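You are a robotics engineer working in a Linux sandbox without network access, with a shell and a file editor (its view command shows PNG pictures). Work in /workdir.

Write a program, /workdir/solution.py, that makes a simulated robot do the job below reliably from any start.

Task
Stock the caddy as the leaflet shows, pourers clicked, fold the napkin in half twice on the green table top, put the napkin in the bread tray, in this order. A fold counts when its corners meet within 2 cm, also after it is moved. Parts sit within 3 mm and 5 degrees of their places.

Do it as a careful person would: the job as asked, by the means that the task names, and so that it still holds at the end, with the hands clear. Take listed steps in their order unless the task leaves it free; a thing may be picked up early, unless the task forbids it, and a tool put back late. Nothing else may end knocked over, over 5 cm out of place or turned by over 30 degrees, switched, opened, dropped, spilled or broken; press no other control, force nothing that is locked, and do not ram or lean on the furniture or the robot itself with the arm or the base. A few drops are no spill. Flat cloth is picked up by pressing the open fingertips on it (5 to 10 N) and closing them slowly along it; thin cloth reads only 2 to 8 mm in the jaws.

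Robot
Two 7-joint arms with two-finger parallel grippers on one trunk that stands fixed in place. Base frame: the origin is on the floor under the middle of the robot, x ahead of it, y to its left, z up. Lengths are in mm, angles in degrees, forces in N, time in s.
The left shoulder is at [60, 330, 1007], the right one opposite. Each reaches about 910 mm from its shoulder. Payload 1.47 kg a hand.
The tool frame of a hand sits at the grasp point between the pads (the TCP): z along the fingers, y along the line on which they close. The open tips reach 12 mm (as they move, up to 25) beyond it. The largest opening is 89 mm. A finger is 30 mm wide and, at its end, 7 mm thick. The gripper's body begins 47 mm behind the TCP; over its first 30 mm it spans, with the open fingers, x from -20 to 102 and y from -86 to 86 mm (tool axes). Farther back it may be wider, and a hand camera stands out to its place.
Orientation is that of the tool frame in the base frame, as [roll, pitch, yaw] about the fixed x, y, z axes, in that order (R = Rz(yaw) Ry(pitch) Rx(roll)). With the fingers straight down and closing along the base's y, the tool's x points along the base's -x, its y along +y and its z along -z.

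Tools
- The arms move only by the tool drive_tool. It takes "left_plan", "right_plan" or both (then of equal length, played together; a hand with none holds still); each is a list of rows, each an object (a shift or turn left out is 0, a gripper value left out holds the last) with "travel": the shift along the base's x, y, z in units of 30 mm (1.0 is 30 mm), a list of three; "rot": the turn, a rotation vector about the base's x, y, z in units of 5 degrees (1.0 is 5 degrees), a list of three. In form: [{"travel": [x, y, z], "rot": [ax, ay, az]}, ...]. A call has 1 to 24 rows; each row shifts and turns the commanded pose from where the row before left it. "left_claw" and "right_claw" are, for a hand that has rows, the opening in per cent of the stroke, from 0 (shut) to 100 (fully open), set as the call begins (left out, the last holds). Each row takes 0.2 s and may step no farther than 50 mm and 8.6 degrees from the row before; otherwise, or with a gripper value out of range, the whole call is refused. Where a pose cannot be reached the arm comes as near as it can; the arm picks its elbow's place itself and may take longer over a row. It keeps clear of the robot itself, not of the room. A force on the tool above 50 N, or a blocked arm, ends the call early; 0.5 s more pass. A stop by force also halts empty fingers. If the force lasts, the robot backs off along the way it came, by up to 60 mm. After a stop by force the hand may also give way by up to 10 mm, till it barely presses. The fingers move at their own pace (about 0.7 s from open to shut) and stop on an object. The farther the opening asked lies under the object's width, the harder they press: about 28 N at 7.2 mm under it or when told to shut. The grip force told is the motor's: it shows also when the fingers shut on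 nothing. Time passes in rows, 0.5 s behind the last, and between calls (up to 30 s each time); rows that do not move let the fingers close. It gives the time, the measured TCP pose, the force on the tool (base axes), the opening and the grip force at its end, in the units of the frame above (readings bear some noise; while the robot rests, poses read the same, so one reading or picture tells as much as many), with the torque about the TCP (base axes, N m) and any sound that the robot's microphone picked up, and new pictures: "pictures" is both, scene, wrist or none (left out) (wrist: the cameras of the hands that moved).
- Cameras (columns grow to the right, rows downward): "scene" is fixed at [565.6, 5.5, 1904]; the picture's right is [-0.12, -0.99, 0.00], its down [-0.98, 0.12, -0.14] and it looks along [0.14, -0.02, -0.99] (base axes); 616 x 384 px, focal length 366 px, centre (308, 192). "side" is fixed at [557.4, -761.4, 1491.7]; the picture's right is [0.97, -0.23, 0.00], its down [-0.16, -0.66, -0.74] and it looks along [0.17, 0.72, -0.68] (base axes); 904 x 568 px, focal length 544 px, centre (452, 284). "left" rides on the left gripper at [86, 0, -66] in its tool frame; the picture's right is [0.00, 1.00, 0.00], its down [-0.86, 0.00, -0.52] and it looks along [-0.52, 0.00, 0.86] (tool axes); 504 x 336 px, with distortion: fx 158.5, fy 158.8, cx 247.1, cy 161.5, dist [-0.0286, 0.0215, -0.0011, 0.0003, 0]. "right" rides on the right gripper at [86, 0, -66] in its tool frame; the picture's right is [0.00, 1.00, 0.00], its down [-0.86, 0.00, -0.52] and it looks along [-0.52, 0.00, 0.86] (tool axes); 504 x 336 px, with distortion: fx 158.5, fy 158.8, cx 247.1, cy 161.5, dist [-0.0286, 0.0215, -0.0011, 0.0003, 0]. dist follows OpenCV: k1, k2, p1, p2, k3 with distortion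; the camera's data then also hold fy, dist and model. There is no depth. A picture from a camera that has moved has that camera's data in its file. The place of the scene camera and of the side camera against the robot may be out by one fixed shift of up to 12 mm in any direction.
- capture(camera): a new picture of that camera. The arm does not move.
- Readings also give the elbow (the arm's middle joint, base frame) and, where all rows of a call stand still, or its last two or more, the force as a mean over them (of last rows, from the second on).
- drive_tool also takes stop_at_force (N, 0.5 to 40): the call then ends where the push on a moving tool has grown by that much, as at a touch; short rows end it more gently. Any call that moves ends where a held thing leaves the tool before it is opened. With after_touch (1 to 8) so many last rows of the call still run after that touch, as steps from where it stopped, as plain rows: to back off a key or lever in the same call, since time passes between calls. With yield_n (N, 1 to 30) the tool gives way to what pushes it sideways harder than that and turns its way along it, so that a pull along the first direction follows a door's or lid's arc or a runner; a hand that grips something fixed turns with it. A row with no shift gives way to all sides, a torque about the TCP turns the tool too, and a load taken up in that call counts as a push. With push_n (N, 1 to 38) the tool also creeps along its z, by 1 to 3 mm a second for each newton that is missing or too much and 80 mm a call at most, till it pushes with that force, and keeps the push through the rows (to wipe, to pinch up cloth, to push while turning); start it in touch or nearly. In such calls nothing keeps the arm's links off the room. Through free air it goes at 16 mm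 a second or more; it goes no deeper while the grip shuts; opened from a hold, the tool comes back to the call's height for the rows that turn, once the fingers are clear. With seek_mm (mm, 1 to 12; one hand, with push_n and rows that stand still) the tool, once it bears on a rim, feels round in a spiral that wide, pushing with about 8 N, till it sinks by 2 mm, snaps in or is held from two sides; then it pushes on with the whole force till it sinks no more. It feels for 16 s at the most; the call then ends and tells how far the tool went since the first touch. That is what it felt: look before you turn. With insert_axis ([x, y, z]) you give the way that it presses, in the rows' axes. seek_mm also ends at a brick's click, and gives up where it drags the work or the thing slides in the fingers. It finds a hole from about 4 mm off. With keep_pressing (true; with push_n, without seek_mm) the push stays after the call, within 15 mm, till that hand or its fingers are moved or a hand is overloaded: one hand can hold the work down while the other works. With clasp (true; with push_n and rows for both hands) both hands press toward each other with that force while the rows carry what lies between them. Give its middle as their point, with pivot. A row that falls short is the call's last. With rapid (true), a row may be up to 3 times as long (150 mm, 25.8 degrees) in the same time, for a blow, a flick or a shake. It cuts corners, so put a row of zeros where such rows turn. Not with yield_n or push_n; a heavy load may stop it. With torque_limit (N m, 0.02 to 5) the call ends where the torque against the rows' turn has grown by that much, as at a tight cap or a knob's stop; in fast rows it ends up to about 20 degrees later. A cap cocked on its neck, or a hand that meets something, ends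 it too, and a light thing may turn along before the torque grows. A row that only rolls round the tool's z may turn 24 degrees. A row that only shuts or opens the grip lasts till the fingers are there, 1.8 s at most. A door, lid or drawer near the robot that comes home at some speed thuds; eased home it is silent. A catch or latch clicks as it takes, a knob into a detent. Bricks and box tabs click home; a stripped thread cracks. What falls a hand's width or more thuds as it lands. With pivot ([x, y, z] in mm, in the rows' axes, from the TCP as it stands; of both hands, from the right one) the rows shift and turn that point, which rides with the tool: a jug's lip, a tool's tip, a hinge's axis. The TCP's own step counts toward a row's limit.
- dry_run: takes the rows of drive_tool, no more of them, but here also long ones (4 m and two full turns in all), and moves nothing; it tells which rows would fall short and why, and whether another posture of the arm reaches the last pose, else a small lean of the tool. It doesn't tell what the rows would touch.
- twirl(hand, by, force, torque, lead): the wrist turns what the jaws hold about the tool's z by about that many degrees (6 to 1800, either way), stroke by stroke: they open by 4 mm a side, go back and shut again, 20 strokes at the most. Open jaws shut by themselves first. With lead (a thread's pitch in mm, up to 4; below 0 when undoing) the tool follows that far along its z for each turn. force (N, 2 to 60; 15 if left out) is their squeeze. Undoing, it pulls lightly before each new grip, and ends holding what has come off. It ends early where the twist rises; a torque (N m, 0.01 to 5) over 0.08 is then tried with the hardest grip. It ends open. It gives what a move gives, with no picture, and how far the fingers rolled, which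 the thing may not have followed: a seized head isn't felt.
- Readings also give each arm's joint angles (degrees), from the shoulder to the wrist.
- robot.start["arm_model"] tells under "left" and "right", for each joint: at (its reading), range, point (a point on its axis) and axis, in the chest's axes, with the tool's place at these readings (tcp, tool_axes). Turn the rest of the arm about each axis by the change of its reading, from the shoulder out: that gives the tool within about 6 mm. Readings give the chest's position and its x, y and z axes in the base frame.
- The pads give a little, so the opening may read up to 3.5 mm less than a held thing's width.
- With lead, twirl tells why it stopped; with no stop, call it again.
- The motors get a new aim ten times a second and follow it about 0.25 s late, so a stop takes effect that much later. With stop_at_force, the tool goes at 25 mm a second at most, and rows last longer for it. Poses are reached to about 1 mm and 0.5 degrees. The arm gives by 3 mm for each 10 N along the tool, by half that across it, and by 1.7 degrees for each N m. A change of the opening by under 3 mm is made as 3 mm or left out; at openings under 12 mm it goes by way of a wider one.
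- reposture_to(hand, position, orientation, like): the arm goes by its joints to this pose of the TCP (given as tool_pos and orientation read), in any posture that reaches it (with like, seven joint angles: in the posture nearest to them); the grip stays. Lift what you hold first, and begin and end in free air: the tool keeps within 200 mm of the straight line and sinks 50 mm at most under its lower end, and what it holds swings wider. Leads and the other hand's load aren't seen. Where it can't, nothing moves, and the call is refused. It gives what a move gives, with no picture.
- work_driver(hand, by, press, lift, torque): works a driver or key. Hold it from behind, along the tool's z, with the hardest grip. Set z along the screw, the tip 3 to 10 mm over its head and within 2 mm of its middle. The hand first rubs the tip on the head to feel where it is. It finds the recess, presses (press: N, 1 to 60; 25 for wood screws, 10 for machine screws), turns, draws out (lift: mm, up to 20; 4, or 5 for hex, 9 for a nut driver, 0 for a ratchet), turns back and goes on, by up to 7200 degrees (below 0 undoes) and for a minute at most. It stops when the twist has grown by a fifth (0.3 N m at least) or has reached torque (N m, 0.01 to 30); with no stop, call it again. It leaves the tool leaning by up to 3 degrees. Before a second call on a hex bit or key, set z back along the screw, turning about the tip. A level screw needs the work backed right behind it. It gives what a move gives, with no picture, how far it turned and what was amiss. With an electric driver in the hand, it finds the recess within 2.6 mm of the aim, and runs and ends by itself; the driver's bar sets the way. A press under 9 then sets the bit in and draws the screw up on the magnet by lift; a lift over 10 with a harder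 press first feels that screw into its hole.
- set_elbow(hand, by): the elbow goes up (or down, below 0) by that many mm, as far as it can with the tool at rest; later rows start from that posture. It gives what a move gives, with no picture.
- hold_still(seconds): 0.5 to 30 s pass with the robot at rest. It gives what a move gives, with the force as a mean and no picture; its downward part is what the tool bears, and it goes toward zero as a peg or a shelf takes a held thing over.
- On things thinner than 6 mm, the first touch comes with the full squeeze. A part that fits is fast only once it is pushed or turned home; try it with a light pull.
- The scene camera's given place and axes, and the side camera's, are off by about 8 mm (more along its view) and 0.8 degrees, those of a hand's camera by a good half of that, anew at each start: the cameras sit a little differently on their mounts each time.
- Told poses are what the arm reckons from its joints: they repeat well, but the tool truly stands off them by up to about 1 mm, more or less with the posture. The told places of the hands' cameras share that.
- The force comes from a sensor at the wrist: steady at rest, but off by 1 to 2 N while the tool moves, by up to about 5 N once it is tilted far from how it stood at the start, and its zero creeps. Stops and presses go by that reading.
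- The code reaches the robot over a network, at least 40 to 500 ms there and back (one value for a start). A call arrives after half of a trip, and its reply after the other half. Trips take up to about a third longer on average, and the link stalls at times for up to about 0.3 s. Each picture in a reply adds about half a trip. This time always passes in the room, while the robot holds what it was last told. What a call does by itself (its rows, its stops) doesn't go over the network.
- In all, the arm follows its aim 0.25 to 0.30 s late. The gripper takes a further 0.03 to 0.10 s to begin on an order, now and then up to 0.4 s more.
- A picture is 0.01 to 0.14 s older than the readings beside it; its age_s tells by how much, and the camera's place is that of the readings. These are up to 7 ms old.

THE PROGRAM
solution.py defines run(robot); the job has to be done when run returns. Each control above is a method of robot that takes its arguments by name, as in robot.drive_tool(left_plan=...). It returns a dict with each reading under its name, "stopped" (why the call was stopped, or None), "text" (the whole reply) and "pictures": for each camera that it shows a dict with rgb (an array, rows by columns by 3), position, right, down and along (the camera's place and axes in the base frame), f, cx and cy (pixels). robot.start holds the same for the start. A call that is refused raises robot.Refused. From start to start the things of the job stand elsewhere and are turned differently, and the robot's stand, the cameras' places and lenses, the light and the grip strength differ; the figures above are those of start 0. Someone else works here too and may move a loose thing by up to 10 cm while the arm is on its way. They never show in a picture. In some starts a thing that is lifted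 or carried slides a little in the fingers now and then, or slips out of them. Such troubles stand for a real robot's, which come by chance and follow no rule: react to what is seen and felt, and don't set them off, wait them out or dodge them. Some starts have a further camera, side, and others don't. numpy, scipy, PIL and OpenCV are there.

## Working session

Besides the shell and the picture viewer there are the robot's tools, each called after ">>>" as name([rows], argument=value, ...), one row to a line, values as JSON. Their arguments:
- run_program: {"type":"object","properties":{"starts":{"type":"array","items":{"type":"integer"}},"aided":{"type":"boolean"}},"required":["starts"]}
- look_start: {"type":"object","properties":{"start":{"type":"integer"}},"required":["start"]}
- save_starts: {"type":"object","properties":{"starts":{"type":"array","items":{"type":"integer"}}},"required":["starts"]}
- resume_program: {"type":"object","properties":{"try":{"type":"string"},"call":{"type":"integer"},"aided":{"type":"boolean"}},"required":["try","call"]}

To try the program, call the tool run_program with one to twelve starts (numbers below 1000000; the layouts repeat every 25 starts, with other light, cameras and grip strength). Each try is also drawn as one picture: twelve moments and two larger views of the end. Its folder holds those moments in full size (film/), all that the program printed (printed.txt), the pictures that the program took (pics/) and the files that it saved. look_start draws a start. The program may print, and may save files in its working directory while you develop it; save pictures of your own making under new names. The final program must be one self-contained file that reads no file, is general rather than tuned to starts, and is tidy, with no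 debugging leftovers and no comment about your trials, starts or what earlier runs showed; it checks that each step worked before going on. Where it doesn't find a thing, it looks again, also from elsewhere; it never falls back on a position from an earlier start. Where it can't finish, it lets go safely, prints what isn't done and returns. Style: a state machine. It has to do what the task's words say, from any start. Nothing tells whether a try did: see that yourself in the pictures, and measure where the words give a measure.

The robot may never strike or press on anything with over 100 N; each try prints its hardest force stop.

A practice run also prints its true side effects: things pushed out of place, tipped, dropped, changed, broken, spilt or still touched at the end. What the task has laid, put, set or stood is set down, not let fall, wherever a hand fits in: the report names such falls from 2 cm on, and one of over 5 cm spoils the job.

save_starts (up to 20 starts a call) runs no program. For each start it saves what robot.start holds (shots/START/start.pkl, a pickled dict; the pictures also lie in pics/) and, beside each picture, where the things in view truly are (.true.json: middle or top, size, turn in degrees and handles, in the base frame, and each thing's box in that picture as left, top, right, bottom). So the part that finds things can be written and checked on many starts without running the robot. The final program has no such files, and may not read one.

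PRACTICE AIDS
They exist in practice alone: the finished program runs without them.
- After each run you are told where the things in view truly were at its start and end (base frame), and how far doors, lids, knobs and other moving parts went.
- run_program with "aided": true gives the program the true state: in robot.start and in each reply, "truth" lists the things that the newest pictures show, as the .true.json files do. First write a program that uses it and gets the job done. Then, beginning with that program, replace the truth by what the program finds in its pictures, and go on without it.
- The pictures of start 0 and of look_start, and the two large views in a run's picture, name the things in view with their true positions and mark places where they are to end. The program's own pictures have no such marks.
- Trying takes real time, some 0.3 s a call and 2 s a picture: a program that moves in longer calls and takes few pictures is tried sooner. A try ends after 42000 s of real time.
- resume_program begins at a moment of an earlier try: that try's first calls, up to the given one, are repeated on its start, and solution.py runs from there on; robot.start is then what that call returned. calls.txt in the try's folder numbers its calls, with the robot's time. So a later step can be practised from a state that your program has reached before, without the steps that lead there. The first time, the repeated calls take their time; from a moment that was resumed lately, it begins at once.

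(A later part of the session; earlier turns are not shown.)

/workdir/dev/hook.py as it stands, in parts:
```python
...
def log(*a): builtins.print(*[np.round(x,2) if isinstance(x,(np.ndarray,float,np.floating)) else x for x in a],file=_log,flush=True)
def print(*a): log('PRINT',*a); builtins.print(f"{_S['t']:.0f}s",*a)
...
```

```bash
cd /workdir; for r in runs/014_start* runs/015_start*; do echo -n "${r:5:12} "; awk '/^Folding.take/{n=0} /^Folding.take/,/^Folding.(raise|carry|follow)/{ if ($3=="l"||$3=="r") if($4==1){for(i=1;i<=NF;i++) if($i=="gap" && $(i+1)<10) printf "%s%s ",$3,$(i+1)} } /^Folding.carry/{printf "CARRY "} /^Folding.carry/,/^Folding.check/{ if($4==1) for(i=1;i<=NF;i++) if($i=="gap"&& $(i+1)<10) printf "%s ",$(i+1)} END{print ""}' $r/log.txt; done; grep -A8 'Folding.lay_flap' runs/015_start61/log.txt | grep -E ' [lr] [0-9]+ ' | cut -c1-100 | head -8; echo; awk '/^Stocking.take pourer/{n++} n>=2' runs/015_start13/log.txt | sed -n '/Stocking.aim/,/Not done/p' | cut -c1-210 | head -60
```

```text
014_start15 l1.5 r1.5 l2.5 r2.0 l4.0 CARRY 3.2 3.2 
014_start2 l1.6 r1.6 l1.6 r2.1 CARRY 
014_start20 l1.8 r1.8 l2.1 r2.1 l3.5 CARRY 3.1 3.1 
014_start23 l1.6 r1.6 l0.0 r2.0 l0.0 r2.0 l0.0 r2.0 
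014_start24 l1.7 r1.7 l2.0 r2.0 l2.9 CARRY 2.3 2.3 
014_start34 l1.6 r1.6 l2.1 r2.1 l3.6 CARRY 2.9 2.9 
014_start40 l1.4 r1.4 l0.7 r2.2 
014_start45 l1.6 r1.6 l1.9 r1.9 l4.5 CARRY 3.2 3.2 
014_start49 l1.5 r1.5 l2.1 r2.1 l3.9 CARRY 3.3 3.3 
014_start9 l1.6 r1.6 l2.1 r2.1 l3.2 CARRY 3.2 3.2 
015_start11 l2.1 r2.3 l2.3 r2.1 l3.6 CARRY 3.1 3.1 
015_start12 l2.2 r2.2 l2.2 r1.4 l5.8 CARRY 2.9 3.6 
015_start13 l1.5 r1.5 l1.9 r1.9 l3.7 CARRY 3.3 3.3 
015_start16 l1.7 r1.7 l2.0 r2.0 l3.6 CARRY 2.8 2.8 
015_start18 l1.6 r1.6 l1.9 r1.9 l4.9 CARRY 3.2 3.2 
015_start19 l2.0 l2.0 r2.0 l4.8 CARRY 3.2 3.6 
015_start21 l1.5 r1.5 l2.0 r2.0 l4.1 CARRY 2.8 2.8 
015_start22 l1.9 r1.6 l2.6 CARRY 
015_start3 r1.6 l1.6 r2.1 l3.9 CARRY 3.2 3.7 
015_start4 l0.0 r0.0 l0.0 r0.0 l0.0 r0.0 
015_start61 l1.6 r1.6 l2.1 r2.1 l4.4 CARRY 2.9 2.9 
015_start7 l1.5 r1.5 l2.0 r2.0 l4.4 CARRY 3.2 3.6 
  #350 457.3 l 16  [709.9, 240.6, 807.2] F [0.2, 0.0, 0.6] gap 1.6   [10, 46, -3, 76, 2, 58, 95] 27.
  #350 457.3 r 16  [703.8, -71.0, 808.1] F [-0.1, -0.5, 0.6] gap 1.6   [42, 63, -41, 56, 38, 72, 98]
  #351 458.1 l 1  [709.7, 240.5, 807.4] F [0.2, -0.1, 0.8] gap 1.6   [10, 46, -3, 76, 2, 58, 95] 28.
  #353 459.2 r 1  [703.6, -70.9, 808.2] F [-0.2, -0.4, 1.0] gap 1.6   [42, 63, -41, 56, 38, 72, 98] 
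  #395 520.2 l 17  [730.1, 162.0, 804.6] F [0.0, 0.1, 0.5] gap 1.6   [11, 59, -9, 58, 38, 71, 70] 28
  #395 520.2 r 17  [704.0, 9.8, 806.8] F [-0.4, -0.7, 0.8] gap 2.1   [41, 60, -32, 61, 49, 61, 102] 
  #396 521.0 l 1  [729.8, 162.2, 804.3] F [0.4, 0.2, 0.8] gap 1.6   [11, 59, -9, 58, 38, 71, 70] 27.
  #398 522.1 r 1  [703.9, 9.5, 806.7] F [-0.1, -0.5, 0.9] gap 2.1   [41, 60, -32, 61, 49, 61, 102] 2

Stocking.aim pourer
  #188 240.7 r 2  [837.3, -287.9, 941.8] F [0.3, -0.1, 0.4] gap 23.7  
  #189 shot 52 right
    caddy [ 809.54 -226.51  760.61] 0.09 108 111
  #190 243.8 r 11 {'stop_at_force': 5} [833.2, -287.5, 886.6] F [0.1, -0.1, 0.4] gap 23.7  
  #191 244.6 r 1  [834.4, -287.5, 887.5] F [0.2, 0.0, 0.2] gap 23.7  
  #192 245.5 r 1  [834.2, -288.5, 886.0] F [0.1, 0.0, 0.4] gap 23.7  
    INHAND aim pourer true-belief [-0.03  0.71  1.48] tilt 0 lean 0.21
Stocking.insert pourer
  #193 247.4 r 9 {'stop_at_force': 6} [834.3, -287.7, 874.3] F [0.0, 0.3, 0.4] gap 23.7 stopped in row 6 (right hand): the force on the tool changed by as much as was asked; the commanded pose now l 
  #194 249.3 r 8 {'stop_at_force': 13} [835.1, -287.9, 874.2] F [0.1, -0.2, 0.4] gap 23.7 stopped in row 6 (right hand): the force on the tool changed by as much as was asked; the commanded pose now l 
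  #195 266.9 r 1 {'push_n': 10, 'seek_mm': 5} [836.6, -282.6, 867.9] F [-0.3, -1.2, 8.6] gap 23.7  
  #196 267.8 r 1  [836.4, -281.1, 868.2] F [0.2, -0.6, 3.0] gap 23.7  
  #197 268.8 r 1  [835.8, -280.0, 866.1] F [0.1, -0.1, 0.1] gap 30.7  
Stocking.click pourer
  #198 270.1 r 3  [835.7, -280.2, 888.6] F [0.1, 0.0, 0.3] gap 30.7  
  #199 271.5 r 1  [835.7, -280.7, 888.4] F [0.4, -0.1, 0.6] gap 12.9  
  #200 273.2 r 6 {'stop_at_force': 4} [836.3, -280.5, 883.1] F [0.4, -0.6, 1.8] gap 12.9 stopped in row 5 (right hand): the force on the tool changed by as much as was asked; the commanded pose now l 
  #201 274.5 r 3 {'push_n': 18} [836.4, -282.0, 881.9] F [2.4, -1.5, 12.1] gap 13.3  
  #202 275.7 r 3 {'push_n': 28} [837.4, -282.2, 880.6] F [1.8, -0.9, 22.1] gap 14.1  
  #203 277.5 r 3 {'push_n': 38} [838.8, -281.8, 882.1] F [-0.6, 0.1, 4.6] gap 13.3 stopped in row 3 (right hand): the arm was blocked (hand on something outside); the commanded pose is now the  
  #204 278.8 r 3  [838.5, -282.1, 881.1] F [-1.3, -0.1, 8.8] gap 13.7  
  #205 279.8 r 2  [839.2, -282.3, 886.7] F [-0.1, 0.2, 0.4] gap 12.9  
  #206 280.9 r 1  [839.3, -282.2, 886.6] F [-0.1, 0.2, 0.2] gap 30.7  
Stocking.click pourer
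  #207 281.9 r 2  [834.8, -280.4, 888.5] F [0.3, -0.1, 0.5] gap 30.7  
  #208 283.0 r 1  [834.9, -280.5, 888.6] F [0.3, -0.3, 0.9] gap 12.9  
  #209 284.7 r 6 {'stop_at_force': 4} [835.2, -280.4, 883.3] F [0.8, -0.5, 1.6] gap 12.9 stopped in row 6 (right hand): the force on the tool changed by as much as was asked; the commanded pose now l 
  #210 286.0 r 3 {'push_n': 18} [836.1, -282.0, 882.1] F [0.8, -1.3, 12.0] gap 13.3  
  #211 287.2 r 3 {'push_n': 28} [836.9, -282.2, 880.8] F [1.1, -1.1, 22.7] gap 13.7  
  #212 289.0 r 3 {'push_n': 38} [838.4, -281.7, 882.5] F [-0.3, 0.2, 4.3] gap 13.7 stopped in row 3 (right hand): the arm was blocked (hand on something outside); the commanded pose is now the  
  #213 290.2 r 3  [838.5, -282.2, 881.6] F [-1.0, 0.0, 8.6] gap 13.3  
  #214 291.3 r 2  [838.1, -282.5, 886.5] F [0.0, 0.0, 0.2] gap 12.9  
  #215 292.5 r 1  [838.2, -282.4, 886.7] F [0.2, 0.0, 0.2] gap 30.7  
Stocking.click pourer
  #216 293.6 r 2  [835.0, -280.1, 888.4] F [0.3, 0.0, 0.2] gap 30.7  
  #217 294.6 r 1  [835.1, -280.4, 888.9] F [0.2, -0.4, 0.5] gap 12.9  
  #218 296.4 r 6 {'stop_at_force': 4} [836.2, -280.5, 883.2] F [0.2, -0.4, 1.5] gap 12.9 stopped in row 5 (right hand): the force on the tool changed by as much as was asked; the commanded pose now l 
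  #219 297.6 r 3 {'push_n': 18} [836.5, -281.6, 882.1] F [0.9, -1.4, 12.0] gap 12.9  
  #220 298.9 r 3 {'push_n': 28} [837.4, -281.6, 880.8] F [-0.4, -0.6, 22.4] gap 12.9  
  #221 300.6 r 3 {'push_n': 38} [838.5, -281.2, 882.5] F [-0.4, -0.4, 4.4] gap 12.9 stopped in row 3 (right hand): the arm was blocked (hand on something outside); the commanded pose is now the  
  #222 301.9 r 3  [838.5, -281.6, 882.0] F [-0.9, -0.1, 8.9] gap 12.9  
  #223 302.9 r 2  [838.6, -281.4, 887.6] F [0.1, 0.2, 0.3] gap 12.9  
  #224 304.0 r 1  [838.5, -281.6, 887.3] F [0.2, 0.2, 0.2] gap 30.7  
Stocking.click pourer
PRINT Not done: could not click the pourer
```

```bash
cd /workdir; cat > /tmp/c.py <<'E'
import glob,re
for run in sorted(glob.glob('/workdir/runs/01[1-5]_*')):
    out=[];st=''
    for l in open(run+'/log.txt'):
        if l.startswith('Stock'):
            st=l.split()[0][9:]
            if st=='take' and 'pourer' in l: out.append('|')
        m=re.search(r"\{'push_n': (\d+)\}.*F \[(.*?)\]",l)
        if st=='click' and m: out.append(f"{m[1]}:{float(m[2].split(',')[2]):.0f}"+('B' if 'blocked' in l else '')+('!' if 'snap' in l else ''))
        elif 'snap' in l: out.append(st+'!')
    print(run[14:],*out)
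E
python3 /tmp/c.py; grep -E "^Stocking.take (vinegar|pourer)|INHAND (aim|lift) (vinegar|pourer)|fit vinegar|SLIDE" runs/015_start13/log.txt | cut -c1-200; grep -o "stopped in row 3 (right hand): the arm was blocked.*" runs/015_start13/calls.txt | head -2; head -c 600 runs/015_start13/calls.txt
```

```text
011_start10 | click! |
011_start11
011_start12
011_start3 |
011_start4 | click! |
011_start6 | click! | click!
011_start7 | insert! |
011_start9 |
012_start11 |
012_start13 |
012_start16 |
012_start17 |
012_start18 |
012_start19 |
012_start21 |
012_start22 |
012_start36 |
012_start61 |
013_start11 | 18:14 28:24! | 18:13 28:24!
013_start12
013_start13 | | | | | |
013_start17 | 18:13 28:24! | 18:13 28:23 38:2B!
013_start19 | 18:13 28:24! | 18:13 28:24!
013_start22 | 18:14 28:25 38:35 click! | 18:14 28:24!
013_start3 | 18:13 28:24! | 18:12 28:23!
013_start61 | 18:14 28:23! | 18:13 28:25 38:3B!
014_start15
014_start2
014_start20
014_start23
014_start24
014_start34
014_start40
014_start45
014_start49
014_start9
015_start11 | 18:14 28:23! | 18:13 28:24!
015_start12 | insert! | 18:13 28:24!
015_start13 | 18:12! | 18:12 28:22 38:5B 18:12 28:23 38:4B 18:12 28:22 38:4B 5:5 5:3 5:4 5:4 7:6 7:7 7:4 7:7
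015_start16 | 18:13! | 18:12 28:24!
015_start18 | 18:12 28:24! | 18:14 28:25!
015_start19 | 18:13 28:24! | 18:13 28:24!
015_start21 | 18:14 28:25! | 18:12 28:24!
015_start22 | 18:13 28:24! | 18:14 28:24!
015_start3 | 18:14 28:23! | 18:13 28:24!
015_start4 | 18:13 28:24! | 18:13 28:24 38:3B!
015_start61 | 18:13 28:24! | 18:13 28:24 38:3B!
015_start7 | 18:14 28:25! | insert!
Stocking.take vinegar bottle Plan(room=np.float64(8.915213582763558), worth=np.float64(10.515213582763558), tilt=32, pick_heading=np.float64(-4.784958175242273), place_heading=np.float64(18.2471771696
    fit vinegar bottle [ 765.34 -389.11  738.6 ] moved [-0.78 -0.01 -0.  ] yaw -0.0 share 0.68 err [ 0.34 -0.11 -1.4 ] tilt 0 yaw 14.0
    INHAND lift vinegar bottle true-belief [-0.52  0.58  1.2 ] tilt 0 lean 0.13
    INHAND aim vinegar bottle true-belief [-0.42 -0.06  1.4 ] tilt 0 lean 0.1
    fit vinegar bottle [ 838.5  -286.66  746.61] moved [ 0.34 -0.49 -0.  ] yaw 0.25 share 0.82 err [ 1.5  -0.66 -1.39] tilt 0 yaw 38.0
    fit vinegar bottle [ 839.18 -287.91  758.61] moved [ 1.03 -1.74 -0.  ] yaw 0.25 share 0.45 err [ 2.18 -1.91 10.61] tilt 0 yaw 38.0
Stocking.take pourer Plan(room=np.float64(7.668740085946803), worth=np.float64(9.568740085946803), tilt=32, pick_heading=np.float64(26.417611212621203), place_heading=np.float64(-26.835890641082738), 
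    INHAND lift pourer true-belief [0.54 0.99 1.19] tilt 0 lean 0.0
    INHAND aim pourer true-belief [0.25 1.12 1.48] tilt 0 lean 0.22
Stocking.take pourer Plan(room=np.float64(7.840552811597974), worth=np.float64(9.740552811597974), tilt=40, pick_heading=np.float64(13.825071828763381), place_heading=np.float64(18.369951727232696), w
    INHAND lift pourer true-belief [-0.48  0.32  0.99] tilt 0 lean 0.0
    INHAND aim pourer true-belief [-0.03  0.71  1.48] tilt 0 lean 0.21
1 3.8 s reposture_to
2 7.3 s reposture_to
3 9.2 s drive_tool
4 9.3 s capture
5 11.3 s drive_tool
6 11.5 s capture
7 13.8 s drive_tool
8 13.9 s capture
9 16.4 s drive_tool
10 16.5 s capture
11 18.8 s drive_tool
12 19.0 s capture
13 22.5 s drive_tool
14 25.7 s drive_tool
15 25.9 s capture
16 28.0 s drive_tool
17 28.1 s capture
18 30.3 s drive_tool
19 30.4 s capture
20 33.5 s drive_tool
21 36.7 s drive_tool
22 36.8 s capture
23 38.7 s drive_tool
24 38.9 s capture
25 41.1 s drive_tool
26 41.3 s capture
27 43.0 s drive_tool
28 43.1 s capture
29 44.3 s drive_tool
30 45.9 s drive_tool
31 46.0 s captu
```

```bash
cd /workdir; grep -H -E "left the jaws|slid in|not in its|not where" runs/01[1-5]_*/printed.txt | cut -c6-; for r in 015_start7; do grep -B12 -A3 "has left" runs/$r/log.txt | cut -c1-170; done; grep -c SLIDE runs/015_*/log.txt | tr '\n' ' '; grep -E "^Stocking" runs/015_start11/log.txt | cut -d' ' -f1 | sort | uniq -c | tr '\n' ' '; tail -3 runs/015_start11/calls.txt
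```

```text
011_start12/printed.txt:86s The salt shaker is not where it was.
011_start12/printed.txt:106s The salt shaker is not where it was.
011_start12/printed.txt:125s The salt shaker is not where it was.
011_start12/printed.txt:147s The salt shaker is not where it was.
011_start12/printed.txt:169s The salt shaker is not where it was.
011_start12/printed.txt:190s The salt shaker is not where it was.
011_start6/printed.txt:396s The pepper shaker is not in its place.
012_start11/printed.txt:32s The table number is not where it was.
012_start13/printed.txt:171s The toothpick cover is not where it was.
012_start16/printed.txt:55s The vinegar bottle is not where it was.
012_start18/printed.txt:163s The salt shaker is not where it was.
012_start36/printed.txt:190s The toothpick cover is not where it was.
012_start61/printed.txt:139s The toothpick pot is not where it was.
012_start61/printed.txt:146s The toothpick cover is not where it was.
013_start12/printed.txt:167s The toothpick cover is not where it was.
013_start12/printed.txt:202s The vinegar bottle has left the jaws.
013_start12/printed.txt:244s The vinegar bottle is not in its place.
013_start12/printed.txt:285s The vinegar bottle is not in its place.
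013_start12/printed.txt:326s The vinegar bottle is not in its place.
013_start12/printed.txt:367s The vinegar bottle is not in its place.
013_start13/printed.txt:188s The toothpick cover is not where it was.
013_start13/printed.txt:213s The toothpick cover is not where it was.
013_start13/printed.txt:236s The toothpick cover is not where it was.
013_start13/printed.txt:258s The toothpick cover is not where it was.
013_start13/printed.txt:280s The toothpick cover is not where it was.
013_start13/printed.txt:304s The toothpick cover is not where it was.
013_start17/printed.txt:452s The salt shaker is not in its place.
013_start17/printed.txt:496s The salt shaker is not in its place.
013_start17/printed.txt:581s The pepper shaker is not in its place.
013_start17/printed.txt:626s The pepper shaker is not in its place.
013_start17/printed.txt:667s The pepper shaker is not in its place.
013_start17/printed.txt:708s The pepper shaker is not in its place.
013_start17/printed.txt:751s The pepper shaker is not in its place.
013_start17/printed.txt:794s The pepper shaker is not in its place.
013_start19/printed.txt:376s The pepper shaker is not in its place.
013_start19/printed.txt:447s The pepper shaker is not in its place.
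013_start19/printed.txt:476s The pepper shaker is not in its place.
013_start19/printed.txt:546s The pepper shaker is not in its place.
013_start22/printed.txt:398s The pepper shaker is not in its place.
013_start22/printed.txt:429s The pepper shaker is not in its place.
013_start22/printed.txt:460s The pepper shaker is not in its place.
013_start3/printed.txt:417s The pepper shaker is not in its place.
013_start3/printed.txt:452s The pepper shaker is not in its place.
013_start3/printed.txt:486s The pepper shaker is not in its place.
013_start3/printed.txt:521s The pepper shaker is not in its place.
013_start3/printed.txt:557s The pepper shaker is not in its place.
013_start3/printed.txt:591s The pepper shaker is not in its place.
013_start61/printed.txt:275s The toothpick cover is not where it was.
014_start40/printed.txt:167s Not done: the napkin has left the jaws
015_start7/printed.txt:64s The number stand has left the jaws.
  #42 59.0 r 3  [672.1, -199.8, 850.6] F [0.6, -0.5, -1.1] gap 12.1  
  #43 59.8 r 1  [672.3, -199.8, 850.5] F [0.5, -0.5, -1.1] gap 12.1  
  #44 shot 16 right
    INHAND lift number stand true-belief [-0.44 -1.52  0.39] tilt 0 lean 0.08
Stocking.carry number stand
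  #45 62.8 r 11  [832.9, -224.4, 913.9] F [0.4, -0.2, 0.1] gap 11.2  
Stocking.aim number stand
  #46 63.3 r 2  [832.6, -224.5, 913.7] F [0.5, -0.3, 0.1] gap 0.0 stopped in row 1 (right hand): the held thing left the tool; the commanded pose is now the measured one 
  #47 64.1 r 1  [832.5, -224.6, 913.5] F [0.4, -0.3, 0.0] gap 0.0  
  #48 shot 17 right
    INHAND aim number stand true-belief [162.56 -25.52 -15.61] tilt 0 lean 0.08
Stocking.lost number stand
PRINT The number stand has left the jaws.
  #49 65.2 r 1  [832.5, -224.6, 913.5] F [0.5, -0.4, 0.1] gap 24.0  
Stocking.find_parts number stand
  #50 66.4 r 2  [832.6, -224.6, 984.5] F [0.9, -0.6, 0.1] gap 24.0  
runs/015_start11/log.txt:0 runs/015_start12/log.txt:0 runs/015_start13/log.txt:0 runs/015_start16/log.txt:0 runs/015_start18/log.txt:0 runs/015_start19/log.txt:0 runs/015_start21/log.txt:0 runs/015_start22/log.txt:0 runs/015_start3/log.txt:2 runs/015_start4/log.txt:0 runs/015_start61/log.txt:0 runs/015_start7/log.txt:0      10 Stocking.aim       1 Stocking.calibrate_left       1 Stocking.calibrate_right      10 Stocking.carry      10 Stocking.check      10 Stocking.choose       2 Stocking.click       1 Stocking.find_parts      10 Stocking.insert      10 Stocking.lift      10 Stocking.take      10 Stocking.withdraw 443 764.8 s reposture_to
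444 767.2 s drive_tool
445 767.6 s capture
```

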